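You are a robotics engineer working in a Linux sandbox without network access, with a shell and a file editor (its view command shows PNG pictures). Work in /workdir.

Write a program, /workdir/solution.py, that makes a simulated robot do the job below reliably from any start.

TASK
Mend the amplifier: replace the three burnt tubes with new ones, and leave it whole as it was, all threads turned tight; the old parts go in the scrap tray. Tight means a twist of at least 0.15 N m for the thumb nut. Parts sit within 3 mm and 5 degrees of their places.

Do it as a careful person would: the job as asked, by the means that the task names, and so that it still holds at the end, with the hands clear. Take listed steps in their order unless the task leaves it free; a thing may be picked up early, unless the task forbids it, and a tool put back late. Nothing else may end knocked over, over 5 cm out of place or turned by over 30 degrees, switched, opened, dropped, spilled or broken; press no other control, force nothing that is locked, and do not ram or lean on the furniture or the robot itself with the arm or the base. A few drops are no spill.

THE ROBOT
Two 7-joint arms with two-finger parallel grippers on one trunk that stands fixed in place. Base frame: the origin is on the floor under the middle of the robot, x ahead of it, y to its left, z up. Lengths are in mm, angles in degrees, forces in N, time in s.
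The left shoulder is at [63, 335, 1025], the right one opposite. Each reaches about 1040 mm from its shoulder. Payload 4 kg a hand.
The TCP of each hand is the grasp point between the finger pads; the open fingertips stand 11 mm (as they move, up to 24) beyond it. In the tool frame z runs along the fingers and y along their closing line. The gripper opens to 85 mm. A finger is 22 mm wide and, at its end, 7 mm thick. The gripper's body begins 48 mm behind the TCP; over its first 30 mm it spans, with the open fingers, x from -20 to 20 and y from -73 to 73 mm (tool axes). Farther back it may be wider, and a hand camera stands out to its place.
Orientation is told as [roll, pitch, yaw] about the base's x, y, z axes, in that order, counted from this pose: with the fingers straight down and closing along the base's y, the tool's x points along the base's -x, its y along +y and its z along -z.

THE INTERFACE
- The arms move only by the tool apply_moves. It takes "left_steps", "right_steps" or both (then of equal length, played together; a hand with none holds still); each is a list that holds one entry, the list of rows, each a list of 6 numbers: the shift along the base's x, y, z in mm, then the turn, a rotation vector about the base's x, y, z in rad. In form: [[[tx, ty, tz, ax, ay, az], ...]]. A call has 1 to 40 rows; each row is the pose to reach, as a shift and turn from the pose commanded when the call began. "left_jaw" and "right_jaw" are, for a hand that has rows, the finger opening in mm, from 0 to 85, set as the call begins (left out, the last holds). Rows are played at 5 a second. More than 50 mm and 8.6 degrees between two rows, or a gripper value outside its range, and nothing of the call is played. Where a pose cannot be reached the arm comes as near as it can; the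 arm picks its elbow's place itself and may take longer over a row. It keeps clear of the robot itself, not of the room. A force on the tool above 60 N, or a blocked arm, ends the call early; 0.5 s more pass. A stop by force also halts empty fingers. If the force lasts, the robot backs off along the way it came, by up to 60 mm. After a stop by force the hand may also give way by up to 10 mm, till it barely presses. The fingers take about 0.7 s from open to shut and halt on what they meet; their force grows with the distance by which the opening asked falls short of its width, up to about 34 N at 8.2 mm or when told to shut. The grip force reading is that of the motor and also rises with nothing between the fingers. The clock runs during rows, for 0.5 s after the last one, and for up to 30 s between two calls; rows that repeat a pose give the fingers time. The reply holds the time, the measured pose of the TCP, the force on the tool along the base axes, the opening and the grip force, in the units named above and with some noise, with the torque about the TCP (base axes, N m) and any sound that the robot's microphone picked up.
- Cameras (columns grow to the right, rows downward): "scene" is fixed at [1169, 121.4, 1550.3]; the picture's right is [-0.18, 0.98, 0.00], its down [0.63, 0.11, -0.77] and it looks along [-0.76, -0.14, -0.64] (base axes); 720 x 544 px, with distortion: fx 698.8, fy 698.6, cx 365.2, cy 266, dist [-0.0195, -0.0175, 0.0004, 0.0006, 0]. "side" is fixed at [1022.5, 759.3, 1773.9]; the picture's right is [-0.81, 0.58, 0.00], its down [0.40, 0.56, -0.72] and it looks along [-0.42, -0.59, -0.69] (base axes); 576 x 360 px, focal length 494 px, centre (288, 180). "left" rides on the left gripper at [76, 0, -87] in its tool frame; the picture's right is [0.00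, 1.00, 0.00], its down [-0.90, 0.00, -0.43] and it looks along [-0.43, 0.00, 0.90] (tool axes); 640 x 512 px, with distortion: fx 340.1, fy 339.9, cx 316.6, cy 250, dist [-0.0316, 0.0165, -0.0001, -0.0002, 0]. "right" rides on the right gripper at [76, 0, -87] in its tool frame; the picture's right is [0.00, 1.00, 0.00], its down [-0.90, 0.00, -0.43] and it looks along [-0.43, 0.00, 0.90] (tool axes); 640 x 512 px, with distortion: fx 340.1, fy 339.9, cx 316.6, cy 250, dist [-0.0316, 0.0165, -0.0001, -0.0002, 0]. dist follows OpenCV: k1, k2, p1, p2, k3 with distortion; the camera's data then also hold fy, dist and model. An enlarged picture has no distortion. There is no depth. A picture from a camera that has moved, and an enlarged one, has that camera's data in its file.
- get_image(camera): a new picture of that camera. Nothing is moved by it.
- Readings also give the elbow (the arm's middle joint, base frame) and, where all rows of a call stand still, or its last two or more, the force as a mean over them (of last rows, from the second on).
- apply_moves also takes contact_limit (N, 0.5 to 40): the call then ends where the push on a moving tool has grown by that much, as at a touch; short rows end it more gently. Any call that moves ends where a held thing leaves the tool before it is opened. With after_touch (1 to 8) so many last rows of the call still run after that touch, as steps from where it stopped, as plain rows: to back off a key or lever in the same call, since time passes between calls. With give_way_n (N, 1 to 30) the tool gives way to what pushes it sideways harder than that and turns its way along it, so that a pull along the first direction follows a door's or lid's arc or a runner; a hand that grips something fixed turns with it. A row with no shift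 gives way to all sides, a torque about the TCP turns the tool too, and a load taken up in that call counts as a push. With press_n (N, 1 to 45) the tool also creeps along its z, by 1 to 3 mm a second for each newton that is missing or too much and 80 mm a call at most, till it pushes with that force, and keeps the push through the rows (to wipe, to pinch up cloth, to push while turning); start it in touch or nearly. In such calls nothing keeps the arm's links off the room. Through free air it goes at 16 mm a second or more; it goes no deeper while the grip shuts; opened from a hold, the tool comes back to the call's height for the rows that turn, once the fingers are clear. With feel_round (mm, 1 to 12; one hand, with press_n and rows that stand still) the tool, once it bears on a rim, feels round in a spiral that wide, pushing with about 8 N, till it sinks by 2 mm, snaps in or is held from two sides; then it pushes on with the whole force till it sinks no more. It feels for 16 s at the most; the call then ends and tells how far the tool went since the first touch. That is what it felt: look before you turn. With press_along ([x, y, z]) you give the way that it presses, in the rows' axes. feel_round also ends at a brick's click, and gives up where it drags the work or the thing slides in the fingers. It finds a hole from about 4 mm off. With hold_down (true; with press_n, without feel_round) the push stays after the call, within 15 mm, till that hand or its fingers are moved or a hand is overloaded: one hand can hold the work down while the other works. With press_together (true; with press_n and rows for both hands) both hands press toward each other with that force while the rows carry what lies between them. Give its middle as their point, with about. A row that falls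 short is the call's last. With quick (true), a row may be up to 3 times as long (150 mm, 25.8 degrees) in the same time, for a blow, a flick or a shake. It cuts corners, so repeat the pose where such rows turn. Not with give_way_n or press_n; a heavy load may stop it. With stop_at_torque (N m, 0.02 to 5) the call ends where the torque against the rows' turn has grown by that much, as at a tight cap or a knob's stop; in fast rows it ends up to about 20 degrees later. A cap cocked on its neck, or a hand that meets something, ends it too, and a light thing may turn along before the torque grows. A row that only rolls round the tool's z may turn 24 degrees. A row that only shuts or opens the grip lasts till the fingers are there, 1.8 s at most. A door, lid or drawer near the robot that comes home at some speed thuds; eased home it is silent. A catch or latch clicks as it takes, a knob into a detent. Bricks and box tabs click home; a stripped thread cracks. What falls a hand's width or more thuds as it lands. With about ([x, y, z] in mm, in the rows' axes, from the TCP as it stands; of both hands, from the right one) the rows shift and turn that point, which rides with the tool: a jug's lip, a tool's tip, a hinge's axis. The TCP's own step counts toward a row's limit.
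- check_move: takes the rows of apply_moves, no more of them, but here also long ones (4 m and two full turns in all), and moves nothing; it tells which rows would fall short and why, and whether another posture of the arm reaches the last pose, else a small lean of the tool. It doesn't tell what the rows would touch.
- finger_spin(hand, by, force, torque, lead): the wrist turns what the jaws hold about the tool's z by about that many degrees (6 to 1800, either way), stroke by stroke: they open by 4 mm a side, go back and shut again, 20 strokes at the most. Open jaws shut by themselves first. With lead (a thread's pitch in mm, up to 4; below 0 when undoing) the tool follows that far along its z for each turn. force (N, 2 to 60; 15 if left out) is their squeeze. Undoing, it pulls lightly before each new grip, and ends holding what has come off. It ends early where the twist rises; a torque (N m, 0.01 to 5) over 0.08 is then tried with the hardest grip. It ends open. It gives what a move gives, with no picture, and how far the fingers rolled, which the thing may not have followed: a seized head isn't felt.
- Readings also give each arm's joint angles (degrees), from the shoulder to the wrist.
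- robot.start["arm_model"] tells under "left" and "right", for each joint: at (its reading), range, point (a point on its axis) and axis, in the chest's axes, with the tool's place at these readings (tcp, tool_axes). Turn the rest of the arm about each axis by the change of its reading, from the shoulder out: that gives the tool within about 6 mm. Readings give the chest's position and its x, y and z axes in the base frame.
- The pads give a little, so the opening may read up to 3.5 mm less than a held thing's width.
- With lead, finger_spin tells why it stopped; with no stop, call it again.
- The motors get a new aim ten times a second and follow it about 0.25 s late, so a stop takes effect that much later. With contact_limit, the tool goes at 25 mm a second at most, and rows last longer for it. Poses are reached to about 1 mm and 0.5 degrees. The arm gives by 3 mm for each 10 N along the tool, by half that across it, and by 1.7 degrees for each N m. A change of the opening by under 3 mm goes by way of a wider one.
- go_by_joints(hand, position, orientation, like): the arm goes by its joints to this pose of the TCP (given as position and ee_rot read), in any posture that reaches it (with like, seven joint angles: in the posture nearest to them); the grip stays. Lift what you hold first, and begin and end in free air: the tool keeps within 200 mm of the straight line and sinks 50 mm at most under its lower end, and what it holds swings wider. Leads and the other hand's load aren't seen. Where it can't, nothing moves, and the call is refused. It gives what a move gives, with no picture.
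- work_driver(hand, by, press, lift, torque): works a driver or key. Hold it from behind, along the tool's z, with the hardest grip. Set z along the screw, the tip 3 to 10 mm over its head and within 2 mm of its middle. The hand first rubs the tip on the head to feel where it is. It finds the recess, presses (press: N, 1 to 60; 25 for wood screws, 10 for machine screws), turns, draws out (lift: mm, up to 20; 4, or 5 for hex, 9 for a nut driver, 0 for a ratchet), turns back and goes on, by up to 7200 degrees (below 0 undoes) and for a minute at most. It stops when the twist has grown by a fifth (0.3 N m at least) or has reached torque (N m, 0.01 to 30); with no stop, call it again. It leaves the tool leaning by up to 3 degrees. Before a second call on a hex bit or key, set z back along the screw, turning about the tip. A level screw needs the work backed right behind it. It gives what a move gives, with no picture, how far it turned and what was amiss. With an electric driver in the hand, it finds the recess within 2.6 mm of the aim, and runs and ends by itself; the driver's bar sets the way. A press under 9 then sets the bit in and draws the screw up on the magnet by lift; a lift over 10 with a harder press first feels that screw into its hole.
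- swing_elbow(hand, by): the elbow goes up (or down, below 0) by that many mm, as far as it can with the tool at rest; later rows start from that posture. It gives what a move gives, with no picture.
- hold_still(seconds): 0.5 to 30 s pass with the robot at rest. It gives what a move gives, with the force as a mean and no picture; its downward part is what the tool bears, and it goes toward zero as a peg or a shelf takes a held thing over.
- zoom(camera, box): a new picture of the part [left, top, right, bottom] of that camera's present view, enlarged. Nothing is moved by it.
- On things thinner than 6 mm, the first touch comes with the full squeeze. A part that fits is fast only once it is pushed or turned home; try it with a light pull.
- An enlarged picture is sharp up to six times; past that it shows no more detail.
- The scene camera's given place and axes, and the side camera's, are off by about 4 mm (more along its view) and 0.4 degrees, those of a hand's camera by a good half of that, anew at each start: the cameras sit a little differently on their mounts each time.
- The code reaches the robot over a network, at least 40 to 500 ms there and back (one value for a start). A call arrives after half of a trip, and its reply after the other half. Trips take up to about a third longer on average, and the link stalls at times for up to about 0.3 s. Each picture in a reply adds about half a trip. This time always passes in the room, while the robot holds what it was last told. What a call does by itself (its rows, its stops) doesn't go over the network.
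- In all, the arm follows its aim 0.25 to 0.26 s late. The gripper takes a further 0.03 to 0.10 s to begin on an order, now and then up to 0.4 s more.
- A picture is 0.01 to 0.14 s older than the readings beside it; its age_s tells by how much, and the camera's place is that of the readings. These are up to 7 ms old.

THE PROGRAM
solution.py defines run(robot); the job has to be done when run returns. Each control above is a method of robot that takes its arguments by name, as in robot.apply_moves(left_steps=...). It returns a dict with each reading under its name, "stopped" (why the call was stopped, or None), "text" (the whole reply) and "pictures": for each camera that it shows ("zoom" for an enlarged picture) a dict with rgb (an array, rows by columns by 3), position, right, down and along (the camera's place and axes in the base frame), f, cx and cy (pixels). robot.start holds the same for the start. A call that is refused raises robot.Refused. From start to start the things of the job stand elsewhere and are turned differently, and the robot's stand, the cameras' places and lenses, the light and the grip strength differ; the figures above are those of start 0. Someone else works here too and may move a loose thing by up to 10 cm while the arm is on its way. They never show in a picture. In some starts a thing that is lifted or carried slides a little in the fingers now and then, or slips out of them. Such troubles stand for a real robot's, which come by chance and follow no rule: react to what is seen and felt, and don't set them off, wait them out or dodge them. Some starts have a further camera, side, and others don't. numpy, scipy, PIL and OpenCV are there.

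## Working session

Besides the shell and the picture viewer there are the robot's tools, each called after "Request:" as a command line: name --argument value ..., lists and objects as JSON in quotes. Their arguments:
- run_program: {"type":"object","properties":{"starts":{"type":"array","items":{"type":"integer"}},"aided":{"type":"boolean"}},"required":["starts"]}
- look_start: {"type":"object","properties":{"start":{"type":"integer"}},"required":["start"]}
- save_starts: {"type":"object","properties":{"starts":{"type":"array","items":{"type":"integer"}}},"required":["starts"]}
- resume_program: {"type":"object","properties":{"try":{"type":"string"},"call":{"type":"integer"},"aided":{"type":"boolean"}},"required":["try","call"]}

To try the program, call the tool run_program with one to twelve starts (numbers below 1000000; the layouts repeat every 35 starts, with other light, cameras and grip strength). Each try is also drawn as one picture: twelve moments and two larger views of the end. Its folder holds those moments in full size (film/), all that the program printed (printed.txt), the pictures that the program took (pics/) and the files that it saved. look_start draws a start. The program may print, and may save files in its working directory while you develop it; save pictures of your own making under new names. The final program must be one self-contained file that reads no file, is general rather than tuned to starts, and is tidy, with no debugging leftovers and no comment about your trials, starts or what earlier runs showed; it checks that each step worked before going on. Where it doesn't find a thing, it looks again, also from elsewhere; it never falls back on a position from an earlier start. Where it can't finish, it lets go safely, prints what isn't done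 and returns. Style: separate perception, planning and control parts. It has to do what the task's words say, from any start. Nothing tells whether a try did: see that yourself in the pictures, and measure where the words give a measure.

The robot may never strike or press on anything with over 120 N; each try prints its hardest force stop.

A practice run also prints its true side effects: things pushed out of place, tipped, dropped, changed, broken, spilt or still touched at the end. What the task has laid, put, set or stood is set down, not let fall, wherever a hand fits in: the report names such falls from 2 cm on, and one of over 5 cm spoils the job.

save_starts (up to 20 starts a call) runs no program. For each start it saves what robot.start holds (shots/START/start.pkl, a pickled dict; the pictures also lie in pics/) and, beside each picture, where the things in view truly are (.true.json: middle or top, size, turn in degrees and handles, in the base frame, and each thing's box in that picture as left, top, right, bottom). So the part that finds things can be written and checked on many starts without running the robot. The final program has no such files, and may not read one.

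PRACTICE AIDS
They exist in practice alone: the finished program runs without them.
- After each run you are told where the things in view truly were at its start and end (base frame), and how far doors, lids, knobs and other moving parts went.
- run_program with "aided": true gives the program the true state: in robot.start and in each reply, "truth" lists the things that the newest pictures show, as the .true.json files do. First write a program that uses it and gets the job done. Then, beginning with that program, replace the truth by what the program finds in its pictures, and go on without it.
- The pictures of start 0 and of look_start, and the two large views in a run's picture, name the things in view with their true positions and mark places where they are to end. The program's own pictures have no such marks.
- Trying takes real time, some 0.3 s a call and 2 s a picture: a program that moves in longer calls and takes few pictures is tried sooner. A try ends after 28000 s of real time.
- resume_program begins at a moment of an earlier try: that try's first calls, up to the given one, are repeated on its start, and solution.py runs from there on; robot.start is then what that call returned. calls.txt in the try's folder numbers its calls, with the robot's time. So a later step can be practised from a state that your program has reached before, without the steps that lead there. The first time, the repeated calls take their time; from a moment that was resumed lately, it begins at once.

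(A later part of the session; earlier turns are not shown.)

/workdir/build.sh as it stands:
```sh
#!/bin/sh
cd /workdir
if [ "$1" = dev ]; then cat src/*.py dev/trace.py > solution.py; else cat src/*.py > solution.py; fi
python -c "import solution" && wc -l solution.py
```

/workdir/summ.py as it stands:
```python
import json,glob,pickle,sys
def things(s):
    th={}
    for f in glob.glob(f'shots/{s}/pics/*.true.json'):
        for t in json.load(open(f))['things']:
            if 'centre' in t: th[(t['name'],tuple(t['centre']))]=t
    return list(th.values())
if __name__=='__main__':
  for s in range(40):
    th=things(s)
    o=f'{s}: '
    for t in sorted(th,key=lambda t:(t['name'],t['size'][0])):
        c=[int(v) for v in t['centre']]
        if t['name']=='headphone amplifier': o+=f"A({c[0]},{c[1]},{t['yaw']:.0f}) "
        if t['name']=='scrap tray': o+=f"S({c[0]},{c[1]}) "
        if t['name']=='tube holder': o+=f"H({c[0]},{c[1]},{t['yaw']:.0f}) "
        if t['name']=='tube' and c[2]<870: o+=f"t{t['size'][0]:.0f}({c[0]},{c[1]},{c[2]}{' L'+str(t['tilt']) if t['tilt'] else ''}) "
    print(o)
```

```bash
cd /workdir; cat src/54_job.py; cat dev/trace.py
```

```text
class Handler:
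    """Picks things up, carries them and sets them down."""

    def __init__(self, crew, planner, lookout):
        self.crew, self.planner, self.lookout, self.scene = crew, planner, lookout, planner.scene

    def plan(self, shape, goals, holds=None):
        """A hand, a hold and a stance to take a thing to one of the goals; None where there is no way."""
        thing = self.lookout.make_sure(shape)
        hands = {hand.arm: hand for hand in self.crew.hands if not hand.load}
        arms = {arm: 1.0 * (hand in self.crew.parked) for arm, hand in hands.items()}
        plan = self.planner.transfer(arms, thing, holds or holds_of(shape), goals)
        return plan and (hands[plan[0]], *plan[1:])

    def approach(self, hand, shape, stance):
        """Bring the open fingers round a thing, after a last look at it from above."""
        thing = self.scene[shape]
        self.crew.travel(hand, self.planner.hover(hand.arm, stance.tool, thing, False), [stance.tool], stance.jaw)
        in_socket = shape.kind and self.scene.is_on(thing, AMPLIFIER) and thing.tilt < 3
        self.lookout.recheck(hand, AMPLIFIER if in_socket else shape)
        tool = self.scene[shape].pose @ thing.pose.inverse() @ stance.tool
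        hover = hand.pose
        if hand.feel(hand.arm.within_reach(tool.raised(40)), tool.raised(20), tool) and hand.pose.gap(tool)[0] > 2.5:
            hand.glide(hover, speed=60.0)
            raise Astray(shape, thing.middle)
        hand.settle(tool)

    def grasp(self, hand, shape, hold, stance):
        self.approach(hand, shape, stance)
        hand.stay(jaw=0)
        if not -3.5 < hand.opening - width_of(shape) < 2.0:
            hand.stay(jaw=stance.jaw)
            hand.rise(70)
            raise Astray(shape, self.scene[shape].middle)
        self.lift(hand, shape, hold.grip)

    def lift(self, hand, shape, grip):
        hand.load = Thing(shape, grip)
        self.scene.drop(shape)
        if hand.feel(hand.pose.raised(20), hand.arm.within_reach(hand.pose.raised(32)), speed=20.0, limit=25.0):
            self.release(hand, width_of(shape) + 10)
            raise Trouble(f"the {shape.name} does not come free")

    def carry(self, shape, goals):
        """Have a thing in hand just above one of the goals. Gives the hand and its stance at that goal."""
        if not self.crew.holder_of(shape):
            plan = self.plan(shape, goals)
            if not plan:
                raise Trouble(f"no way was found to take hold of the {shape.name}")
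            self.grasp(plan[0], shape, *plan[1:])
        hand = self.crew.holder_of(shape)
        for _ in range(3):
            planned = self.planner.best_stance(hand.arm, shape, hand.load.pose, goals)
            if not planned:
                break
            there = Thing(shape, planned.goal.world(self.scene))
            self.crew.travel(hand, self.planner.hover(hand.arm, planned.tool, there, True), [planned.tool])
            if planned.goal.base:
                self.lookout.recheck(hand, planned.goal.base)
            self.lookout.check_load(hand)
            stance = self.planner.stance(hand.arm, shape, hand.load.pose, planned.goal, 60.0)
            if stance and max(stance.tool.gap(planned.tool)) < 12:
                return hand, stance
        raise Trouble(f"the {shape.name} cannot be put in its place as it is held")

    def lower(self, hand, stance, start, end, limit, speed=10.0):
        """Come down on a stance from start mm above it till there is a touch. Gives the height that is left."""
        if not hand.feel(hand.arm.within_reach(stance.tool.raised(max(start, 30))), stance.tool.raised(start)):
            hand.settle(stance.tool.raised(start))
            hand.feel(stance.tool.raised(end), speed=speed, limit=limit)
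        return self.height(hand, stance)

    @staticmethod
    def height(hand, stance):
        return hand.pose.p[2] - stance.tool.p[2]

    def set_down(self, shape, goals, too_high=6.0):
        hand, stance = self.carry(shape, goals)
        if not -7.0 < self.lower(hand, stance, 12, -9, 3.0) < too_high:
            hand.rise(40)
            raise Trouble(f"the {shape.name} did not come down where it should")
        self.release(hand, stance.jaw, stance.goal.world(self.scene))

    def release(self, hand, jaw, pose=None):
        thing, hand.load = hand.carried(), None
        self.scene.put(Thing(thing.shape, pose or thing.pose))
        hand.stay(jaw=jaw)
        hand.rise(60)

    def put_aside(self, hand):
        """Get rid of a load safely; at worst it is lowered onto the bare bench just as it is held."""
        shape, spots = hand.load.shape, []
        for goals in self.planner.places_aside(shape, hand.carried().middle):
            spots += [goal.pose for goal in goals if not goal.base]
            try:
                return self.set_down(shape, goals)
            except Astray:
                raise
            except Trouble:
                continue
        if spots:
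            self.crew.travel(hand, hand.arm.within_reach(Pose(spots[0].at_height(self.scene.level + 170).p, TOOL_DOWN)))
        if not spots or not hand.feel(hand.pose.at_height(self.scene.level), limit=3.0):
            raise Trouble(f"there is no safe place for the {shape.name}")
        self.release(hand, width_of(shape) + 14)
        self.lookout.sought[shape] = [self.scene[shape].middle]


class Repair:
    """The steps of the job. Each goes by what the scene holds, so it can be begun again after a mishap."""

    TRIES = 6
    NUT_THREAD, NUT_PITCH, TIGHT = 6.0, 1.0, 0.25
    UPRIGHT_HOLD = holds_of(NUT)[0]

    def __init__(self, robot):
        self.scene = Scene(BENCH_LEVEL)
        self.planner = Planner(self.scene)
        self.crew = Crew(robot, self.planner)
        self.lookout = Lookout(self.crew, self.planner)
        self.handler = Handler(self.crew, self.planner, self.lookout)
        self.sockets = {RECTIFIER: RECTIFIER_SOCKET, POWER: POWER_SOCKET}
        self.undone = []

    def run(self):
        if self.attempt("find the amplifier", self.lookout.survey) and self.attempt("take off the thumb nut", self.take_off_nut):
            if self.attempt("take off the guard", self.take_off_guard):
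                self.change_tubes()
            if self.attempt("put the guard back", self.put_on_guard):
                self.attempt("screw the thumb nut tight", self.put_on_nut)
        for hand in self.crew.hands:
            self.attempt(f"take the {hand.name} hand clear", self.crew.park, hand)
        print("\n".join(["Not done:"] + self.undone) if self.undone else "The amplifier is mended.")

    def attempt(self, what, step, *arguments):
        """Try a step till it works. If it does not, note that and free the hands."""
        reason = None
        for count in range(self.TRIES):
            try:
                for base in (AMPLIFIER, TRAY):
                    if base in self.scene:
                        self.lookout.make_sure(base)
                step(*arguments)
                return True
            except Astray as astray:
                self.lookout.sought[astray.shape], reason = [astray.near], astray
            except Missing as missing:
                reason = missing
                break
            except Trouble as trouble:
                reason = trouble
                if count % 2:
                    self.free_hands()
        self.free_hands()
        self.undone.append(f"{what}: {reason}")
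        return False

    def free_hands(self):
        for hand in self.crew.hands:
            try:
                if hand.load:
                    self.handler.put_aside(hand)
            except Astray as astray:
                self.lookout.sought[astray.shape] = [astray.near]
            except Trouble as trouble:
                print(f"The {hand.name} hand could not let go: {trouble}")

    def sits_at(self, shape, place, within=2.5):
        """Whether a thing is believed to be at this place of the amplifier."""
        if self.crew.holder_of(shape):
            return False
        pose = self.scene[AMPLIFIER].pose.inverse() @ self.lookout.make_sure(shape).pose
        return np.linalg.norm(pose.p - place.p) < within and angle_between(pose.axis, place.axis) < 4

    def check_seat(self, hand, shape, place):
        """Look whether a part that was let go sits where it belongs."""
        seen = self.lookout.measure(hand, shape)
        if seen.support < STILL_THERE:
            raise Astray(shape, seen.middle)
        self.scene.put(seen)
        if not self.sits_at(shape, place):
            raise Trouble(f"the {shape.name} does not sit in its place")
        self.scene.put(Thing(shape, self.scene[AMPLIFIER].pose @ place))

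    # ---- The thumb nut

    def take_off_nut(self):
        if self.sits_at(NUT, NUT_SEAT, self.NUT_THREAD + 3):
            self.unscrew()
        self.handler.set_down(NUT, self.planner.nut_rests())

    def straddle_nut(self, goals):
        """Put the open fingers of a hand that can take the nut to a goal straight round it on its stud."""
        plan = self.handler.plan(NUT, goals, [self.UPRIGHT_HOLD])
        if not plan:
            raise Trouble("no hand reaches the thumb nut")
        self.handler.approach(plan[0], NUT, plan[2])
        return plan[0]

    def spin_nut(self, hand, way, **options):
        """A few turns; the fingers first go to a height at which they cannot miss the nut or rub on the guard."""
        lowest = (self.scene[AMPLIFIER].pose @ NUT_SEAT @ self.UPRIGHT_HOLD.grip.inverse()).p
        z = np.clip(hand.pose.p[2], lowest[2], lowest[2] + self.NUT_THREAD + 1)
        hand.settle(Pose(self.scene[NUT].pose.at_height(z).p, turn_onto(hand.pose.axis, -UP) @ hand.pose.R))
        return hand.call("finger_spin", hand=hand.name, by=1800 * way, lead=self.NUT_PITCH * way, **options)["stopped"] or ""

    def unscrew(self):
        hand = self.straddle_nut(self.planner.nut_rests())
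        for count in range(9):
            stopped = self.spin_nut(hand, -1, force=20 if count < 4 else 34)
            if stopped or count > 2:
                hand.stay(jaw=0)
                if hand.opening > width_of(NUT) - 3.5 and not hand.feel(hand.pose.raised(8), speed=8.0, limit=4.0):
                    return self.handler.lift(hand, NUT, self.UPRIGHT_HOLD.grip)
                hand.stay(jaw=width_of(NUT) + 12)
        hand.rise(60)
        raise Trouble("the thumb nut does not come off")

    def put_on_nut(self):
        if not self.sits_at(NUT, NUT_SEAT, self.NUT_THREAD + 3):
            self.start_nut()
        hand = self.straddle_nut([Goal(AMPLIFIER, NUT_SEAT)])
        tight = any("torque asked for" in self.spin_nut(hand, 1, force=20, torque=self.TIGHT) and self.resists(hand) for _ in range(8))
        hand.stay(jaw=width_of(NUT) + 18)
        hand.rise(60)
        self.scene.put(Thing(NUT, self.scene[AMPLIFIER].pose @ NUT_SEAT))
        if not tight:
            raise Trouble("the thumb nut does not get tight")
        self.check_seat(hand, NUT, NUT_SEAT)

    def start_nut(self):
        """Sink the nut over the plain tip of the stud till it meets the thread."""
        for _ in range(3):
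            hand, stance = self.handler.carry(NUT, [Goal(AMPLIFIER, NUT_SEAT)])
            if self.handler.lower(hand, stance, 24, 1, 3.0) > self.NUT_THREAD + 3.5:
                hand.feel_round(4, 6)
            if self.handler.height(hand, stance) < self.NUT_THREAD + 3.5:
                return self.handler.release(hand, stance.jaw, stance.goal.world(self.scene).raised(self.NUT_THREAD))
            hand.rise(30)
        raise Trouble("the thumb nut does not go onto its stud")

    def resists(self, hand):
        """Whether the nut stands up to more than the twist that counts as tight."""
        hand.stay(jaw=0)
        start = hand.pose
        turns = [Pose(start.p, yawed(-1.5 * count) @ start.R) for count in range(1, 21)]
        stopped = hand.play(start, turns, stop_at_torque=self.TIGHT + 0.03) or ""
        hand.stay(jaw=width_of(NUT) + 12)
        return "torque grew" in stopped

    # ---- The guard

    def take_off_guard(self):
        self.handler.set_down(GUARD, GUARD_RESTS)

    def put_on_guard(self):
        if self.sits_at(GUARD, GUARD_SEAT):
            return
        for _ in range(3):
            hand, stance = self.handler.carry(GUARD, [Goal(AMPLIFIER, GUARD_SEAT)])
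            self.handler.lower(hand, stance, 27, -4, 4.0, 15.0)
            for _ in range(3):
                if self.handler.height(hand, stance) > 3:
                    hand.feel_round(4, 8)
            if self.handler.height(hand, stance) < 4:
                self.handler.release(hand, stance.jaw, stance.goal.world(self.scene))
                return self.check_seat(hand, GUARD, GUARD_SEAT)
            hand.rise(30)
        raise Trouble("the guard does not go onto its posts")

    # ---- The tubes

    def change_tubes(self):
        if self.attempt("tell which preamp tube is burnt", self.lookout.tell_preamps_apart):
            self.sockets[PREAMP] = min(PREAMP_SOCKETS, key=lambda along: abs(along - self.scene[AMPLIFIER].pose.local(self.scene[PREAMP.burnt].middle)[1]))
        empty = [kind for kind in self.sockets if self.attempt(f"scrap the {kind.burnt.name}", self.scrap, kind.burnt)]
        for kind in sorted(empty, key=self.hardship):
            self.attempt(f"put in the {kind.new.name}", self.put_in, kind)

    def hardship(self, kind):
        """Standing tubes go first: they may hide or hem in the others."""
        return (self.scene[kind.new].tilt > 5) - self.scene[kind.new].support if kind.new in self.scene else 2.0

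    def scrap(self, shape):
        self.lookout.make_sure(TRAY)
        if self.crew.holder_of(shape) or not self.scene.is_on(self.lookout.make_sure(shape), TRAY):
            self.handler.set_down(shape, self.planner.tray_goals(shape), too_high=35.0)
            pins = self.scene[shape].pose
            self.scene.put(Thing(shape, Pose(pins.p, yawed(bearing(pins.axis)) @ spin([0, 1, 0], 90))))
            self.lookout.review_tray()

    def put_in(self, kind):
        shape, place = kind.new, seat(self.sockets[kind])
        if self.sits_at(shape, place):
            return
        goals = [Goal(AMPLIFIER, place)]
        if not self.crew.holder_of(shape):
            self.make_handy(shape, goals)
        for _ in range(3):
            hand, stance = self.handler.carry(shape, goals)
            if self.plug_in(hand, stance):
                self.handler.release(hand, stance.jaw, stance.goal.world(self.scene))
                return self.check_seat(hand, shape, place)
            hand.rise(30, speed=25.0)
        raise Trouble(f"the {shape.name} does not go into its socket")

    def make_handy(self, shape, goals):
        """A tube that no hold takes to its socket is stood up first, or else laid with its top toward the robot."""
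        stand, lay = [np.eye(3)], [yawed(yaw) @ spin([0, 1, 0], 92) for yaw in (150, 180, 210)]
        for _ in range(3):
            if self.handler.plan(shape, goals):
                return
            places = (self.planner.bench_goals(shape, self.scene[shape].middle, turns) for turns in (stand, lay))
            self.handler.set_down(shape, next((spots for spots in places if self.handler.plan(shape, spots)), []))
            self.lookout.sought[shape] = [self.scene[shape].middle]

    def plug_in(self, hand, stance):
        """Push the held tube home. Gives whether it then stands up to a light pull."""
        if self.handler.lower(hand, stance, 14, -2, 4.0, 8.0) > 4:
            hand.feel_round(5, 12)
        self.push_home(hand)
        if self.handler.height(hand, stance) > 4:
            return False
        home = hand.pose
        for _ in range(5):
            hand.play(home, [home.raised(0.8)] * 2)
            if hand.force()[2] < -2.0 or hand.pose.p[2] > home.p[2] + 1.5:
                break
        holds = hand.pose.p[2] < home.p[2] + 1.5
        self.push_home(hand)
        return holds

    @staticmethod
    def push_home(hand):
        hand.feel(hand.pose.raised(-10), speed=7.0, limit=12.0)


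def run(robot):
    Repair(robot).run()


# ---------------- development only
import builtins, pickle, time, traceback
np.set_printoptions(precision=1, suppress=True, linewidth=200)
LOG = []; STATE = {"t": 0.0, "truth": [], "repair": None, "where": ""}
def log(*a):
    with open("log.txt", "a") as f: builtins.print(f"{STATE['t']:.0f}", *a, file=f)
def pk(t): return (t.shape.name, t.pose.p.copy(), t.pose.R.copy(), float(t.support))
def true_name(shape):
    if shape.kind: return ("burnt tube" if shape is shape.kind.burnt else "tube"), round(2 * shape.high[0])
    return {"guard": "tube guard", "amplifier": "headphone amplifier"}.get(shape.name, shape.name), None
def err(t):
    name, size = true_name(t.shape)
    c = [u for u in STATE["truth"] if u["name"] == name and (size is None or abs(u["size"][0] - size) < 1.1)]
    if not c: return ""
    u = min(c, key=lambda u: np.linalg.norm(u["centre"] - t.middle))
    m = t.pose.point([23.5, 0, 80]) if t.shape.name == "amplifier" else t.middle
    return f"ERR{m - u['centre']} tilt{u['tilt']}"
def st(t): return "None" if t is None else f"<{t.shape.name} {t.middle} tilt{t.tilt:.0f} b{bearing(t.pose.axis) if t.tilt > 5 else t.pose.yaw:.1f} s{t.support:.2f} {err(t)}>"
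def wrap(owner, name, after=None, before=None):
    old = owner[name] if isinstance(owner, dict) else getattr(owner, name)
    def new(*a, **k):
        if before: before(*a, **k)
        t0 = time.process_time()
        r = old(*a, **k)
        STATE["dt"] = time.process_time() - t0
        if after: after(r, *a, **k)
        return r
    if isinstance(owner, dict): owner[name] = new
    else: setattr(owner, name, new)
def called(r, hand, control, /, **k):
    STATE["t"] = r.get("time_s", STATE["t"])
    if r.get("truth") and r.get("pictures"): STATE["truth"] = [u for u in r["truth"] if "centre" in u]
    extra = [l for l in r["text"].split("\n") if l.startswith(("heard", "fingers rolled", "the left tool went", "the right tool went"))]
    s = r.get("stopped") or ""
    if control == "check_move" and "every row" not in r["text"]: log("  CHECK", r["text"][:260].replace("\n", " "))
    if control == "go_by_joints": log("  JUMP", hand.name, hand.reading("joint angles"))
    if extra or (s and "changed by as much" not in s): log("  ", control, hand.name, extra, s[:110], hand.pose.p, hand.opening)
    if r.get("pictures") and control in ("zoom", "get_image"):
        pic = dict(next(iter(r["pictures"].values())))
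        pic["png"] = cv2.imencode(".png", pic.pop("rgb"))[1]
        stack = [f.name for f in traceback.extract_stack() if f.name not in ("new", "called", "call", "picture", "look", "<listcomp>", "<genexpr>")]
        pic.update(hand=hand.name, opening=hand.opening, truth=r.get("truth"), tag="/".join(stack[-3:]), t=STATE["t"], tool=(hand.pose.p, hand.pose.R),
                   load=hand.load and pk(hand.load), scene=[pk(t) for t in STATE["repair"].scene.things.values()], level=STATE["repair"].scene.level)
        LOG.append(pic)
wrap(Hand, "call", called)
G = globals()
wrap(G, "find", lambda r, shape, *a, **k: log(f" find#{len(LOG)} {STATE['dt']:.0f}s", shape.name, *map(st, r[:3])))
wrap(G, "confirm", lambda r, thing, *a: log(f" confirm#{len(LOG) - 1}", st(r), "moved", r.pose.p - thing.pose.p))
wrap(G, "calibrate", lambda r, mount, g, near, far, known: log(" calibrate", len(near), st(r), mount.error.p, np.degrees(rotvec(mount.error.R)).round(2).tolist()))
wrap(G, "find_in_hand", lambda r, load, view, o: log(f" inhand#{len(LOG) - 1}", st(r), "foot", (r.pose.p - load.pose.p) @ view.tool.R, f"ang{load.pose.gap(r.pose)[1]:.1f}", "prior", err(load)))
wrap(G, "cap_brightness", lambda r, tube, *a: log(" cap", tube.shape.name, r))
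wrap(Lookout, "measure", lambda r, self, hand, shape: log(f" measure#{len(LOG)}", st(r), "local", self.scene[AMPLIFIER].pose.local(r.pose.p), f"{r.tilt:.1f}"))
wrap(Planner, "transfer", lambda r, self, arms, thing, holds, goals: log(f" plan {STATE['dt']:.0f}s", thing.shape.name, len(goals), r and (f"arm{r[0].outward:.0f} lean{angle_between(r[1].grip.axis, -UP):.0f} c{r[1].cost:.1f}+{r[2].cost:.1f} jaw{r[2].jaw:.0f} tilt{angle_between(r[2].tool.axis, -UP):.0f}")))
wrap(Handler, "carry", lambda r, self, shape, goals: log(" over", shape.name, r[0].name, r[1].tool.p, f"tilt{angle_between(r[1].tool.axis, -UP):.0f} c{r[1].cost:.1f} jaw{r[1].jaw:.0f} op{r[0].opening}", r[0].reading("joint angles").round()))
wrap(Handler, "approach", lambda r, self, hand, shape, stance: log(" at", shape.name, hand.name, hand.pose.p, hand.reading("joint angles").round()))
wrap(Handler, "lower", lambda r, self, hand, stance, *a, **k: log(" lowered", hand.pose.p - stance.tool.p))
wrap(Handler, "release", before=lambda self, hand, jaw, pose=None: log(" release", hand.load.shape.name, hand.carried().pose.p - pose.p if pose else "", hand.reading("ft_force")))
wrap(Repair, "plug_in", lambda r, self, hand, stance: log(" plugged", r, hand.pose.p - stance.tool.p))
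wrap(Repair, "resists", lambda r, self, hand: log(" resists", r, hand.reading("ft_torque").round(2).tolist()))
wrap(Repair, "attempt", lambda r, self, what, *a: r or log("FAILED", self.undone[-1]), lambda self, what, *a: log("STEP", what))
def troubled(self, *a):
    Exception.__init__(self, *a); log("TROUBLE", type(self).__name__, *a, [f.name for f in traceback.extract_stack()[-7:-1] if f.name not in ("new", "__init__")])
Trouble.__init__ = troubled
def run(robot):
    repair = STATE["repair"] = Repair(robot)
    t0 = time.process_time()
    try:
        repair.run()
    except Exception:
        log(traceback.format_exc()); builtins.print("CRASH", traceback.format_exc()[-300:])
    finally:
        log("END cpu", time.process_time() - t0)
        pickle.dump((LOG, {h.name: (h.mount.error.p, h.mount.error.R, h.mount.bias, h.mount.wood) for h in repair.crew.hands}), open("log.pkl", "wb"))
```

```bash
cd /workdir; cat dev/lab.py dev/ed.py; cat dev/n1.py; grep -h inhand runs/017_start*/log.txt | cut -c1-220
```

```text
import sys,glob,time,os
sys.path.insert(0,'/workdir/dev')
from util import loadlog,sheet,save
for f in sorted(glob.glob('/workdir/src/*.py')):
    exec(compile(open(f).read(),f,'exec'))
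np.set_printoptions(precision=2,suppress=True,linewidth=170)
def views_of(L,mounts,*tags,hand=None):
    o=[]
    for p in L:
        if p['tag'] in tags and hand in (None,p['hand']):
            v=View(p,mounts[p['hand']],p['opening']); v.pic=p; o.append(v)
    return o
def truth(pics,name,size=None,near=None):
    for p in pics:
        for t in p['truth'] or []:
            if t['name']==name and (size is None or t['size'][0]==size) and (near is None or near(t)): return t
def draw(view,things,zoom=1,crop=None,others=()):
    im=view.rgb.copy(); im=(255*(im/255.)**0.7).astype(np.uint8)
    im[view.clear()==0]=(im[view.clear()==0]*0.8+[0,0,40]).astype(np.uint8)
    im=cv2.resize(im,None,fx=zoom,fy=zoom,interpolation=cv2.INTER_CUBIC); al=[]
    for t in things:
        e=placed(t.outline(view,others),t.pose)
        if not len(e): continue
        tr=view.trace(e,1)[2]
        uv=(view.project(e[:,:3])[0]+0.5)*zoom-0.5; al.append(uv)
        for (u,v),q in zip(uv,tr): cv2.circle(im,(int(round(u)),int(round(v))),1 if zoom>1 else 0,(0,255,0) if q>0.3 else (255,0,255),-1)
    if crop and al:
        al=np.vstack(al); c=(al.min(0)+al.max(0))/2; h=max(np.ptp(al,axis=0).max()*crop/2,20)
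        im=cv2.getRectSubPix(im,(int(2*h),int(2*h)),tuple(map(float,c)))
    return im
RUNS=sorted(glob.glob('/workdir/runs/012_*')+glob.glob('/workdir/runs/013_*'))
import pickle
def calibrated(d):
    C=pickle.load(open('/workdir/dev/cal.pkl','rb'))[d]; M={}
    for h,(p,R) in C[0].items(): M[h]=Mount(); M[h].error=Pose(p,R)
    return loadlog(d),M,Pose(C[1]*[1,1,0]+[0,0,800],C[2])
def mean_ortho(items,xr,yr,res,plane):
    X,Y=np.meshgrid(np.arange(*xr,res),np.arange(*yr,res)); P=plane(X,Y); S=0;N=1e-3
    for v,pose in items:
        w=pose.point(P); m=v.sees(w)[...,None]; c=v.colours(w); S=S+c*m; N=N+m; v.release()
    return np.clip(255*(S/N/255)**0.7,0,255).astype(np.uint8)
from util import grid
KIND={32:RECTIFIER,30:POWER,21:PREAMP}
def rz_map(items,rs,zs,blur=0.15,shape=None,arc=80):
    S=0;N=1e-6
    for v,pose in items:
        eye=pose.local(v.camera.p); t=np.arctan2(eye[1],eye[0])+np.radians(np.linspace(-arc,arc,25))
        R,Z,T=np.meshgrid(rs,zs,t); P=pose.point(np.stack([R*np.cos(T),R*np.sin(T),Z],-1)); tan=np.stack([-np.sin(T),np.cos(T),0*T],-1)@pose.R.T
        uv,dep=v.project(P); n=unit(v.project(P+0.1*tan)[0]-uv)[...,::-1]*[-1,1]
        f=sample(v.edge_field(blur*v.f[0]/np.median(dep)),uv); d=np.stack([n[...,0]**2-n[...,1]**2,2*n[...,0]*n[...,1]],-1)
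        sz=np.linalg.norm(f,axis=-1)+1e-9; q=np.clip((f*d).sum(-1)/sz,0,1)**3*sz/(sz+0.05); m=v.sees(P)
        S=S+(q*m).sum(-1); N=N+m.sum(-1); v.release()
    return S/N
def rz_show(S,rs,zs,k=5,gain=None):
    im=cv2.applyColorMap(np.clip(S*255/(gain or S.max()),0,255).astype(np.uint8),cv2.COLORMAP_INFERNO)[::-1,:,::-1]
    im=cv2.resize(np.ascontiguousarray(im),None,fx=k,fy=k,interpolation=cv2.INTER_CUBIC)
    for r in range(int(np.ceil(rs[0])),int(rs[-1])+1):
        if r%5==0: u=int((r-rs[0])/(rs[1]-rs[0])*k+k/2); cv2.line(im,(u,0),(u,im.shape[0]),(0,110,110)); cv2.putText(im,str(r),(u,25),0,0.4,(0,255,0))
    for z in range(int(np.ceil(zs[0])),int(zs[-1])+1):
        if z%5==0: u=int((zs[-1]-z)/(zs[1]-zs[0])*k+k/2); cv2.line(im,(0,u),(im.shape[1],u),(0,110,110)); cv2.putText(im,str(z),(2,u),0,0.4,(0,255,0))
    return im
def peaks(S,rs,zs,n=10):
    m=(S==ndimage.maximum_filter(S,7)); i,j=np.nonzero(m); o=np.argsort(-S[i,j])[:n]
    return [(round(float(zs[i[k]]),2),round(float(rs[j[k]]),2),round(float(S[i[k],j[k]]),2)) for k in o]
def standing(L,size):
    t=truth(L,'tube',size,lambda t:t['centre'][2]<870)
    if t is None or t['tilt']>3: return None
    return Pose([t['centre'][0],t['centre'][1],800 if t['foot_top_z'][0]<807 else 814])
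def learn(L,M,A):
    X,Y=np.meshgrid(np.arange(470,760,4.),np.arange(A.p[1]-400,A.p[1]+580,4.)); P=np.stack([X,Y,800+0*X],-1)
    for h in M: M[h].learn_wood(np.vstack([v.colours(P)[v.sees(P)] for v in views_of(L,M,'scan','over',hand=h)]))
SHAPES={s.name:s for s in [GUARD,NUT,TRAY,HOLDER,AMPLIFIER,SOUND_PREAMP.new]+[k.new for k in KINDS]+[k.burnt for k in KINDS]}
def unpk(t): return Thing(SHAPES[t[0]],Pose(t[1],t[2]),t[3])
class Run:
    def __init__(s,d):
        s.d=d if d.startswith('/') else '/workdir/runs/'+d
        s.L,m=pickle.load(open(s.d+'/log.pkl','rb')); s.M={}
        for h,(p,R,b,w) in m.items():
            s.M[h]=Mount(); s.M[h].error=Pose(p,R); s.M[h].bias=b; s.M[h].wood=w
    def view(s,i):
        p=dict(s.L[i]); p['rgb']=cv2.imdecode(p['png'],1); v=View(p,s.M[p['hand']],p['opening']); v.pic=p; return v
    def scene(s,i):
        sc=Scene(s.L[i]['level'])
        for t in s.L[i]['scene']: sc.put(unpk(t))
        return sc
    def load(s,i):
        l=s.L[i]['load']
        return l and Thing(SHAPES[l[0]],s.view(i).tool@Pose(l[1],l[2]))
    def tagged(s,*w): return [i for i,p in enumerate(s.L) if all(x in p['tag'] for x in w)]
def sub(p,*pairs):
    p='/workdir/'+p; s=open(p).read()
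    for a,b in pairs:
        assert s.count(a)==1,(p,a,s.count(a))
        s=s.replace(a,b)
    open(p,'w').write(s)
def between(p,a,b,new):
    p='/workdir/'+p; s=open(p).read(); assert s.count(a)==1,(a,s.count(a)); i=s.index(a); j=s.index(b,i+1) if b else len(s)
    open(p,'w').write(s[:i]+new+s[j:])
exec(open('/workdir/dev/lab.py').read())
ims=[]
for d in ('017_start0','017_start19','017_start13','017_start6','017_start1','017_start34'):
    r=Run(d)
    for i in r.tagged('check_load'):
        L=r.load(i)
        if L.shape is not NUT: continue
        v=r.view(i); oth=r.scene(i).without()
        s=find_in_hand(L,v,oth); t=truth([v.pic],'thumb nut')
        print(d,i,'support',round(s.support,2),'ang',round(L.pose.gap(s.pose)[1],1),(s.pose.p-L.pose.p)@v.tool.R,'prior err',L.middle-t['centre'],t['tilt'],round(L.tilt,1))
        if len(ims)<12: ims+= [cv2.resize(draw(v,[x],crop=1.7,others=oth),(330,330)) for x in (L,s)]
cv2.imwrite('/workdir/m.png',np.vstack([np.hstack(ims[i:i+4]) for i in range(0,12,4)])[...,::-1])
377  inhand#30 <thumb nut [673.6  -5.  889.2] tilt0 b-175.0 s0.39 ERR[-0.4 -1.   0.2] tilt1> foot [ 0.2 -0.   0.1] ang0.0 prior ERR[-0.6 -1.   0.3] tilt1
415  inhand#33 <guard [674.6  -4.1 935.8] tilt0 b-2.4 s0.49 ERR[-0.4 -0.1 -0.2] tilt1> foot [0. 0. 0.] ang0.1 prior ERR[-0.3 -0.1 -0.2] tilt1
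479  inhand#38 <burnt rectifier tube [ 670.  -289.5  905.3] tilt63 b-81.6 s0.53 ERR[ 0.  -0.5  0.3] tilt63> foot [0.8 0.  1.7] ang0.6 prior ERR[ 0.3 -2.1  1. ] tilt63
540  inhand#43 <burnt power tube [ 605.5 -239.9  911.4] tilt52 b-172.1 s0.51 ERR[-0.5 -0.9  0.4] tilt52> foot [ 0.1 -0.   0. ] ang0.0 prior ERR[-0.6 -1.   0.3] tilt52
607  inhand#48 <burnt preamp tube [ 605.3 -318.1  900. ] tilt59 b-81.6 s0.45 ERR[ 0.3 -2.1  3. ] tilt62> foot [-0.1 -0.1 -1. ] ang2.6 prior ERR[ 0.3 -1.8  1.3] tilt62
690  inhand#56 <new power tube [598.3  26.  922.1] tilt0 b-130.4 s0.51 ERR[-0.7 -1.   0.1] tilt1> foot [-0.2 -0.2 -0. ] ang0.1 prior ERR[-0.5 -1.   0. ] tilt1
768  inhand#64 <new rectifier tube [594.2  72.2 924. ] tilt0 b64.9 s0.46 ERR[ 0.2 -0.8  1. ] tilt1> foot [-0.8  0.5 -0.1] ang0.2 prior ERR[ 0.3 -1.6  0.7] tilt1
855  inhand#72 <new preamp tube [601.4 -49.5 908.6] tilt2 b4.9 s0.45 ERR[-2.6 -0.5 -0.4] tilt0> foot [ 1.2  0.  -0.9] ang2.0 prior ERR[-0.4 -0.3  0.3] tilt0
914  inhand#77 <guard [601.3 -11.6 970.3] tilt0 b4.6 s0.46 ERR[0.3 0.4 1.3] tilt0> foot [ 0.2 -0.   0.1] ang0.1 prior ERR[0.3 0.6 1.3] tilt0
972  inhand#82 <thumb nut [596.6  -9.9 984.6] tilt5 b7.0 s0.50 ERR[-0.4 -0.9  0.6] tilt0> foot [ 1.3  0.  -1.1] ang5.1 prior ERR[ 0.3 -0.8 -0.5] tilt0
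398  inhand#30 <thumb nut [627.4 -15.7 889.7] tilt0 b-179.9 s0.39 ERR[-0.6  0.3  1.7] tilt0> foot [ 0.2 -0.   0.1] ang0.0 prior ERR[-0.8  0.3  1.8] tilt0
430  inhand#33 <guard [636.4 -14.5 936.7] tilt0 b-8.2 s0.43 ERR[-0.6  0.5  0.7] tilt1> foot [0.1 0.  0. ] ang0.2 prior ERR[-0.6  0.6  0.6] tilt1
493  inhand#38 <burnt rectifier tube [ 623.3 -282.7  907.8] tilt62 b-97.0 s0.49 ERR[0.3 0.3 0.8] tilt62> foot [ 0.5 -0.1  0.1] ang0.0 prior ERR[ 0.4 -0.2  0.6] tilt62
552  inhand#43 <burnt power tube [ 574.7 -211.9  910.3] tilt52 b173.1 s0.52 ERR[-1.3  0.1  1.3] tilt52> foot [ 0.1 -0.1  0.1] ang0.1 prior ERR[-1.4  0.1  1.3] tilt52
617  inhand#48 <burnt preamp tube [ 574.3 -304.2  905. ] tilt50 b172.2 s0.42 ERR[-1.7  0.8  4. ] tilt52> foot [ 1.8 -0.  -1.4] ang2.2 prior ERR[-2.5  0.2  1. ] tilt52
628  inhand#50 <burnt preamp tube [ 530.5 -280.5  901.2] tilt52 b-97.3 s0.37 ERR[-0.5 -2.5  1.2] tilt50> foot [ 0.  0. -0.] ang0.0 prior ERR[-0.5 -2.5  1.2] tilt50
699  inhand#58 <new rectifier tube [565.2  66.7 925.1] tilt1 b89.7 s0.48 ERR[0.2 0.7 1.1] tilt0> foot [ 2.1 -0.1 -0.8] ang0.9 prior ERR[0.1 2.3 0.8] tilt0
773  inhand#66 <new power tube [564.8  21.8 923.2] tilt1 b-120.7 s0.54 ERR[-0.2  0.8  2.2] tilt1> foot [ 1.5 -0.3 -1.6] ang1.1 prior ERR[-0.6 -0.3  1. ] tilt1
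856  inhand#74 <new preamp tube [561.9 -56.7 913.9] tilt2 b44.5 s0.43 ERR[-1.1 -0.7  3.9] tilt0> foot [ 0.9  0.  -2.5] ang1.5 prior ERR[0.4 0.7 1.7] tilt0
924  inhand#79 <guard [565.7 -13.7 969.3] tilt1 b-0.6 s0.48 ERR[-0.3 -0.7  1.3] tilt0> foot [-0.9 -0.   0.5] ang0.8 prior ERR[-0.4 -1.3  2.2] tilt0
981  inhand#84 <thumb nut [563.3 -16.6 984.5] tilt5 b-2.7 s0.50 ERR[-0.7  0.4  0.5] tilt1> foot [-0.  -0.  -0.5] ang5.0 prior ERR[-1.2  0.4  0.1] tilt1
369  inhand#30 <thumb nut [663.6 -46.4 889.1] tilt5 b-178.0 s0.39 ERR[-0.4  0.6  0.1] tilt1> foot [ 1.1 -0.   0.1] ang5.2 prior ERR[-0.9  0.5  0.2] tilt1
407  inhand#33 <guard [665.7 -46.4 934.9] tilt0 b-3.0 s0.41 ERR[-0.3 -0.4  0.9] tilt1> foot [-0.4 -0.2 -0. ] ang0.1 prior ERR[-0.5 -0.8  1.1] tilt1
468  inhand#38 <burnt rectifier tube [ 644.5 -364.9  908.2] tilt61 b-176.1 s0.52 ERR[-0.5  0.1  0.2] tilt61> foot [ 1.  -0.1  0.9] ang0.7 prior ERR[-2.  -0.3 -0.1] tilt61
520  inhand#43 <burnt power tube [ 697.6 -308.9  910.3] tilt52 b-86.3 s0.47 ERR[-0.4  0.1  0.3] tilt52> foot [-0.6 -0.2 -0.1] ang0.1 prior ERR[-0.4  0.6  0.6] tilt52
588  inhand#48 <burnt preamp tube [ 650.2 -274.7  903. ] tilt50 b-177.0 s0.43 ERR[-0.8  0.3  3. ] tilt52> foot [ 0.2 -0.1 -0.3] ang2.1 prior ERR[-1.4 -0.1  2. ] tilt52
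664  inhand#56 <new rectifier tube [587.1  30.7 924.6] tilt0 b64.3 s0.48 ERR[-0.9 -0.3  0.6] tilt0> foot [-0.4 -0.1 -0. ] ang0.1 prior ERR[-1.1 -0.5  0.5] tilt0
744  inhand#64 <new power tube [591.3 -18.2 921.8] tilt0 b-115.7 s0.41 ERR[-0.7 -0.2 -0.2] tilt1> foot [-0.1  0.4 -0. ] ang0.1 prior ERR[-1.   0.  -0.2] tilt1
841  inhand#72 <new preamp tube [590.6 -93.7 908.7] tilt1 b4.0 s0.49 ERR[-7.4 -0.7 -2.3] tilt1> foot [ 4.  -0.1 -4. ] ang1.8 prior ERR[-1.2 -0.1 -0.4] tilt1
925  inhand#77 <guard [593.  -52.1 971.1] tilt0 b4.3 s0.44 ERR[-1.   0.9  1.1] tilt0> foot [-0.2 -0.1  0. ] ang0.1 prior ERR[-1.1  0.6  1.2] tilt0
984  inhand#82 <thumb nut [590.4 -56.  986.5] tilt5 b77.3 s0.44 ERR[-1.6 -1.   1.5] tilt0> foot [ 3.7 -0.  -2.4] ang5.6 prior ERR[-1.   2.  -0.9] tilt0
993  inhand#84 <thumb nut [661.5 -47.4 891.8] tilt4 b-175.8 s0.38 ERR[0.5 0.6 1.8] tilt1> foot [-0. -0.  0.] ang0.1 prior ERR[0.5 0.6 1.8] tilt1
1040  inhand#91 <thumb nut [592.1 -52.8 983.4] tilt4 b79.3 s0.45 ERR[-0.9  0.2  0.4] tilt0> foot [ 0.8 -0.1 -0.3] ang4.1 prior ERR[-0.9  0.5  0.2] tilt0
382  inhand#29 <thumb nut [718.8 -57.9 890.7] tilt11 b-176.2 s0.41 ERR[1.8 0.1 1.7] tilt4> foot [ 3.2  0.  -1.2] ang7.1 prior ERR[-0.4  0.4  0.4] tilt4
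397  inhand#30 <thumb nut [580.6  48.4 888. ] tilt0 b-0.3 s0.44 ERR[-1.4  0.4  2. ] tilt7> foot [0. 0. 0.] ang0.0 prior ERR[-1.4  0.4  2. ] tilt7
374  inhand#30 <thumb nut [694.2 -30.2 889.2] tilt9 b-178.9 s0.43 ERR[ 0.2 -0.2  1.2] tilt2> foot [ 2.  -0.1 -0. ] ang6.7 prior ERR[-1.1 -0.1  1.1] tilt2
377  inhand#32 <thumb nut [685.3 -28.  890.3] tilt8 b-171.5 s0.45 ERR[0.3 0.  0.3] tilt2> foot [-0.  -0.1 -0. ] ang0.0 prior ERR[ 0.3 -0.   0.3] tilt2
408  inhand#35 <guard [700.3 -30.9 936.6] tilt0 b-13.6 s0.44 ERR[-0.7 -0.9 -0.4] tilt0> foot [ 0.5 -0.2  0.1] ang0.1 prior ERR[-0.6 -1.5 -0.4] tilt0
459  inhand#40 <burnt rectifier tube [ 666.1 -368.6  907.4] tilt62 b175.4 s0.46 ERR[0.1 0.4 0.4] tilt62> foot [ 0.4 -0.1  0.1] ang0.1 prior ERR[-0.3  0.3  0.2] tilt62
513  inhand#45 <burnt power tube [ 673.6 -275.3  909.3] tilt52 b176.0 s0.47 ERR[-0.4  0.7  0.3] tilt52> foot [ 0.5 -0.2  0.1] ang0.1 prior ERR[-0.8  0.6  0.1] tilt52
570  inhand#50 <burnt preamp tube [ 683.7 -275.3  903.2] tilt50 b175.8 s0.42 ERR[-0.3 -0.3  2.2] tilt52> foot [ 0.1 -0.1 -1.7] ang2.1 prior ERR[ 0.2 -0.4  0. ] tilt52
644  inhand#58 <new power tube [633.8  12.1 921.4] tilt0 b-81.2 s0.48 ERR[-0.2  0.1 -0.6] tilt1> foot [-0.2  0.3 -0. ] ang0.1 prior ERR[-0.5  0.2 -0.6] tilt1
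730  inhand#66 <new rectifier tube [638.1  57.4 925.6] tilt0 b54.0 s0.52 ERR[-0.9 -0.6  1.6] tilt1> foot [ 1.1 -0.2 -2.7] ang0.2 prior ERR[ 0.   0.9 -0.8] tilt1
810  inhand#74 <new preamp tube [622.7 -63.3 912.4] tilt1 b38.7 s0.42 ERR[-2.3 -0.3  1.4] tilt1> foot [ 1.2  0.  -2.7] ang1.1 prior ERR[-0.5  1.1 -1. ] tilt1
870  inhand#79 <guard [628.9 -22.9 969.9] tilt1 b-6.5 s0.48 ERR[-1.1  0.1 -1.1] tilt1> foot [ 0.1 -0.1  1.9] ang0.8 prior ERR[-1.1 -0.6  0.7] tilt1
393  inhand#30 <thumb nut [684.4 -16.1 889. ] tilt7 b-178.3 s0.44 ERR[ 0.4 -1.1  1. ] tilt2> foot [1.4 0.  0.8] ang4.9 prior ERR[-0.4 -1.   1.9] tilt2
398  inhand#32 <thumb nut [683.3 -16.4 890.2] tilt6 b-175.5 s0.45 ERR[ 0.3 -0.4  1.2] tilt1> foot [-0. -0.  0.] ang0.0 prior ERR[ 0.3 -0.4  1.2] tilt1
431  inhand#35 <guard [691.6 -18.3 935.5] tilt0 b-16.0 s0.46 ERR[-0.4 -0.3  0.5] tilt1> foot [-0.   0.   0.1] ang0.1 prior ERR[-0.4 -0.3  0.6] tilt1
493  inhand#40 <burnt rectifier tube [ 602.1 -228.4  910.9] tilt61 b175.6 s0.55 ERR[-1.9 -0.4  1.9] tilt62> foot [ 1.6 -0.1 -2.2] ang1.3 prior ERR[-1.5  0.3 -1.5] tilt62
561  inhand#45 <burnt power tube [ 563.6 -285.   909.8] tilt52 b-94.9 s0.53 ERR[-0.4  0.  -0.2] tilt52> foot [-0.1 -0.  -0.1] ang0.0 prior ERR[-0.3  0.2 -0.1] tilt52
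629  inhand#50 <burnt preamp tube [ 631.8 -304.5  902.1] tilt50 b-94.8 s0.47 ERR[-0.2 -0.5  3.1] tilt52> foot [-0.3  0.  -1.1] ang2.4 prior ERR[-0.2 -0.3  1.5] tilt52
713  inhand#58 <new preamp tube [611.8 -46.5 910.6] tilt1 b36.0 s0.46 ERR[-1.2 -1.5  0.6] tilt0> foot [ 0.8  0.1 -0.2] ang1.5 prior ERR[ 0.  -0.7  0.6] tilt0
809  inhand#65 <new power tube [641.4 424.7 894.2] tilt92 b-150.1 s0.55 ERR[-1.6 -1.3  0.2] tilt93> foot [0.1 0.1 0. ] ang0.0 prior ERR[-1.5 -1.2  0.2] tilt93
878  inhand#71 <new power tube [624.1  31.  924.1] tilt1 b-23.7 s0.51 ERR[-1.9  0.   0.1] tilt1> foot [ 0.1  0.1 -2.6] ang0.8 prior ERR[ 0.6 -1.1 -1.3] tilt1
1007  inhand#79 <new rectifier tube [633.7  74.5 923.5] tilt0 b81.1 s0.50 ERR[-0.3  0.5  0.5] tilt0> foot [ 0.2  0.  -0.1] ang0.1 prior ERR[-0.2  0.6  0.2] tilt0
1063  inhand#84 <guard [620.6  -6.4 970.1] tilt3 b-8.8 s0.58 ERR[-0.4 -0.4  3.1] tilt0> foot [ 1.6  0.1 -1.5] ang2.8 prior ERR[-0.2  0.1  1.1] tilt0
423  inhand#30 <thumb nut [623.4 -97.1 890.2] tilt0 b-168.0 s0.41 ERR[ 0.4 -0.1  0.2] tilt1> foot [0.1 0.  0. ] ang0.0 prior ERR[ 0.4 -0.1  0.3] tilt1
464  inhand#33 <guard [621.6 -97.2 937. ] tilt0 b4.4 s0.44 ERR[0.6 0.8 1. ] tilt1> foot [-0.2 -0.   0. ] ang0.1 prior ERR[0.6 0.6 1.1] tilt1
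526  inhand#38 <burnt rectifier tube [ 633.6 -385.2  910.8] tilt62 b-97.2 s0.53 ERR[ 0.6 -1.2  1.8] tilt62> foot [ 0. -0.  0.] ang0.0 prior ERR[ 0.6 -1.3  1.7] tilt62
595  inhand#43 <burnt power tube [ 541.4 -373.7  910.5] tilt52 b-97.1 s0.52 ERR[ 0.4 -0.7  1.5] tilt52> foot [0.4 0.1 0.1] ang0.0 prior ERR[ 0.2 -0.9  1.4] tilt52
671  inhand#48 <burnt preamp tube [ 567.9 -315.8  904.8] tilt50 b173.6 s0.47 ERR[-0.1  0.2  3.8] tilt52> foot [ 1.5 -0.  -1.1] ang2.1 prior ERR[-1.4  0.4  1.3] tilt52
766  inhand#56 <new rectifier tube [534.8 -30.1 926.9] tilt0 b71.6 s0.45 ERR[ 0.8 -0.1  1.9] tilt1> foot [-0.4 -0.3 -0. ] ang0.1 prior ERR[ 0.5 -0.3  1.8] tilt1
853  inhand#64 <new power tube [543.1 -75.9 922.4] tilt0 b-108.2 s0.54 ERR[1.1 1.1 2.4] tilt0> foot [-0.3  0.1 -0. ] ang0.1 prior ERR[1.1 1.4 2.3] tilt0
980  inhand#72 <new preamp tube [ 560.6 -150.9  911.3] tilt2 b12.0 s0.45 ERR[0.6 0.1 1.3] tilt1> foot [ 0.5 -0.   0.9] ang2.5 prior ERR[1.3 0.3 2.2] tilt1
1065  inhand#77 <guard [ 550.4 -110.9  973.7] tilt2 b11.8 s0.51 ERR[0.4 1.1 2.7] tilt1> foot [ 1.1  0.  -0.6] ang2.2 prior ERR[0.3 1.7 1.7] tilt1
1135  inhand#82 <thumb nut [ 549.2 -111.3  986.4] tilt5 b91.4 s0.44 ERR[ 0.2 -0.3  2.4] tilt1> foot [ 0.8  0.  -1.4] ang5.1 prior ERR[ 0.2 -0.1  1. ] tilt1
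```

```bash
cd /workdir; ./build.sh dev; cat dev/plantest.py; time python dev/plantest.py "[0,19,34]" 2>&1 | tail -50
```

```text
2226 solution.py
exec(open('/workdir/dev/lab.py').read())
sys.path.insert(0,'/workdir')
from summ import things as tr
class Flat:
    points=np.stack(np.meshgrid(np.arange(400,900,2.),np.arange(-440,620,2.),[800.],indexing="ij"),-1)[:,:,0]; free=np.full(points.shape[:2],40.)
    def top(self,p): return 800+0*p[:,0]
    def bare_around(self,p): return 40. if p[:,0].min()>520 and p[:,0].max()<760 else 0.
def setup(s):
    st=pickle.load(open(f'/workdir/shots/{s}/start.pkl','rb')); T=tr(s)
    chest=Pose(st['chest position'],np.array(st['chest axes']).T)
    arms={h:Kinematics(st['arm_model'][h],chest) for h in ('right','left')}
    sc=Scene(800.); sc.relief=Flat()
    a=[t for t in T if t['name']=='headphone amplifier'][0]
    A=Pose(np.r_[a['centre'][:2],800],yawed(a['yaw']+90))@Pose([-23.5,0,0])
    sc.put(Thing(AMPLIFIER,A)); sc.put(Thing(GUARD,A@GUARD_SEAT)); sc.put(Thing(NUT,A@NUT_SEAT))
    for sh,u in ((SOUND_PREAMP.new,-82),(PREAMP.burnt,-40),(POWER.burnt,36),(RECTIFIER.burnt,82)): sc.put(Thing(sh,A@seat(u)))
    t=[t for t in T if t['name']=='scrap tray']
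    sc.put(Thing(TRAY,Pose(np.r_[t[0]['centre'][:2],800],yawed(t[0]['yaw']+90)) if t else Pose([A.p[0]+20,A.p[1]-280,800])))
    t=[t for t in T if t['name']=='tube holder']
    if t: sc.put(Thing(HOLDER,Pose(np.r_[t[0]['centre'][:2],800],yawed(t[0]['yaw']+90))))
    for t in T:
        if t['name']=='tube' and t['centre'][2]<870:
            sh=KIND[int(t['size'][0])].new
            R=np.eye(3) if t['tilt']<5 else yawed(float(sys.argv[2]) if len(sys.argv)>2 else 0)@spin([0,1,0],t['tilt'])
            sc.put(Thing(sh,Pose(np.array(t['centre'])-R@sh.middle,R)))
    return arms,sc
def desc(tool): return f"{angle_between(tool.axis,-UP):.0f}"
def do(pl,arms,shape,goals,quiet=False):
    t0=time.time(); sc=pl.scene
    r=pl.transfer({a:0 for a in arms.values()},sc[shape],holds_of(shape),goals)
    if not r: print(f' [{shape.name[:9]} NONE]',end=''); return False
    arm,hold,pick=r; place=pl.best_stance(arm,shape,hold.grip,goals)
    lean=angle_between(hold.grip.axis,[0,0,-1])
    print(f" [{shape.name[:3]}{shape.name.split()[1][:3] if ' ' in shape.name else ''} {'R' if arm is arms['right'] else 'L'} h{lean:.0f} {pick.cost:.1f}/{place.cost:.1f} {time.time()-t0:.0f}s]",end='')
    sc.put(Thing(shape,place.goal.world(sc))); return place
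if __name__=='__main__':
  for s in eval(sys.argv[1]):
    arms,sc=setup(s); pl=Planner(sc); print(s,end=':')
    do(pl,arms,NUT,pl.nut_rests()); do(pl,arms,GUARD,GUARD_RESTS)
    for k in KINDS:
        p=do(pl,arms,k.burnt,pl.tray_goals(k.burnt))
        if p:
            q=sc[k.burnt].pose; sc.put(Thing(k.burnt,Pose([*q.p[:2],804+k.burnt.high[0]],yawed(bearing(q.axis))@spin([0,1,0],90))))
    for k,u in sorted(zip(KINDS,(82,36,-40)),key=lambda ku:sc[ku[0].new].tilt if ku[0].new in sc else 0):
        if k.new not in sc: continue
        for i in range(3):
            if do(pl,arms,k.new,[Goal(AMPLIFIER,seat(u))]): break
            m=sc[k.new].middle
            if do(pl,arms,k.new,pl.bench_goals(k.new,m,[np.eye(3)])): continue
            do(pl,arms,k.new,pl.bench_goals(k.new,m,[yawed(y)@spin([0,1,0],92) for y in (150,180,210)]))
    do(pl,arms,GUARD,[Goal(AMPLIFIER,GUARD_SEAT)]); do(pl,arms,NUT,[Goal(AMPLIFIER,NUT_SEAT)])
    print(flush=True)
0: [thunut L h0 2.6/2.5 5s] [gua L h25 0.2/0.4 1s] [burrec L h12 0.3/1.1 3s] [burpow R h12 0.4/1.3 3s] [burpre R h12 0.9/1.6 3s] [newrec L h12 0.0/0.2 0s] [newpow L h12 0.0/0.2 1s] [newpre L h78 0.0/3.7 1s] [gua L h25 0.4/0.2 0s] [thunut L h0 0.1/2.6 1s]
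19: [thunut R h0 3.8/1.1 2s] [gua R h15 0.1/1.0 0s] [burrec R h12 0.7/1.8 3s] [burpow R h12 1.3/1.4 4s] [burpre R h12 1.1/2.7 5s] [newrec L h12 0.1/0.7 0s] [newpow L h12 0.0/0.6 1s] [newpre L h20 0.1/2.9 1s] [gua R h15 1.0/0.1 0s] [thunut R h0 0.0/3.8 2s]
34: [thunut R h0 3.2/2.3 5s] [gua R h15 0.1/0.7 1s] [burrec L h12 0.3/1.1 2s] [burpow L h12 0.3/1.3 2s] [burpre L h12 0.5/3.5 8s] [newpre L h12 0.0/0.3 0s] [new recti NONE] [new recti NONE] [newrec L h90 0.2/2.2 1s] [newrec R h36 1.6/0.9 2s] [new power NONE] [new power NONE] [newpow L h105 0.0/2.4 1s] [newpow L h55 0.5/11.9 3s] [gua R h15 0.7/0.1 0s] [thunut R h0 0.1/3.2 3s]
real	1m10.457s
user	1m10.592s
sys	0m0.060s
```

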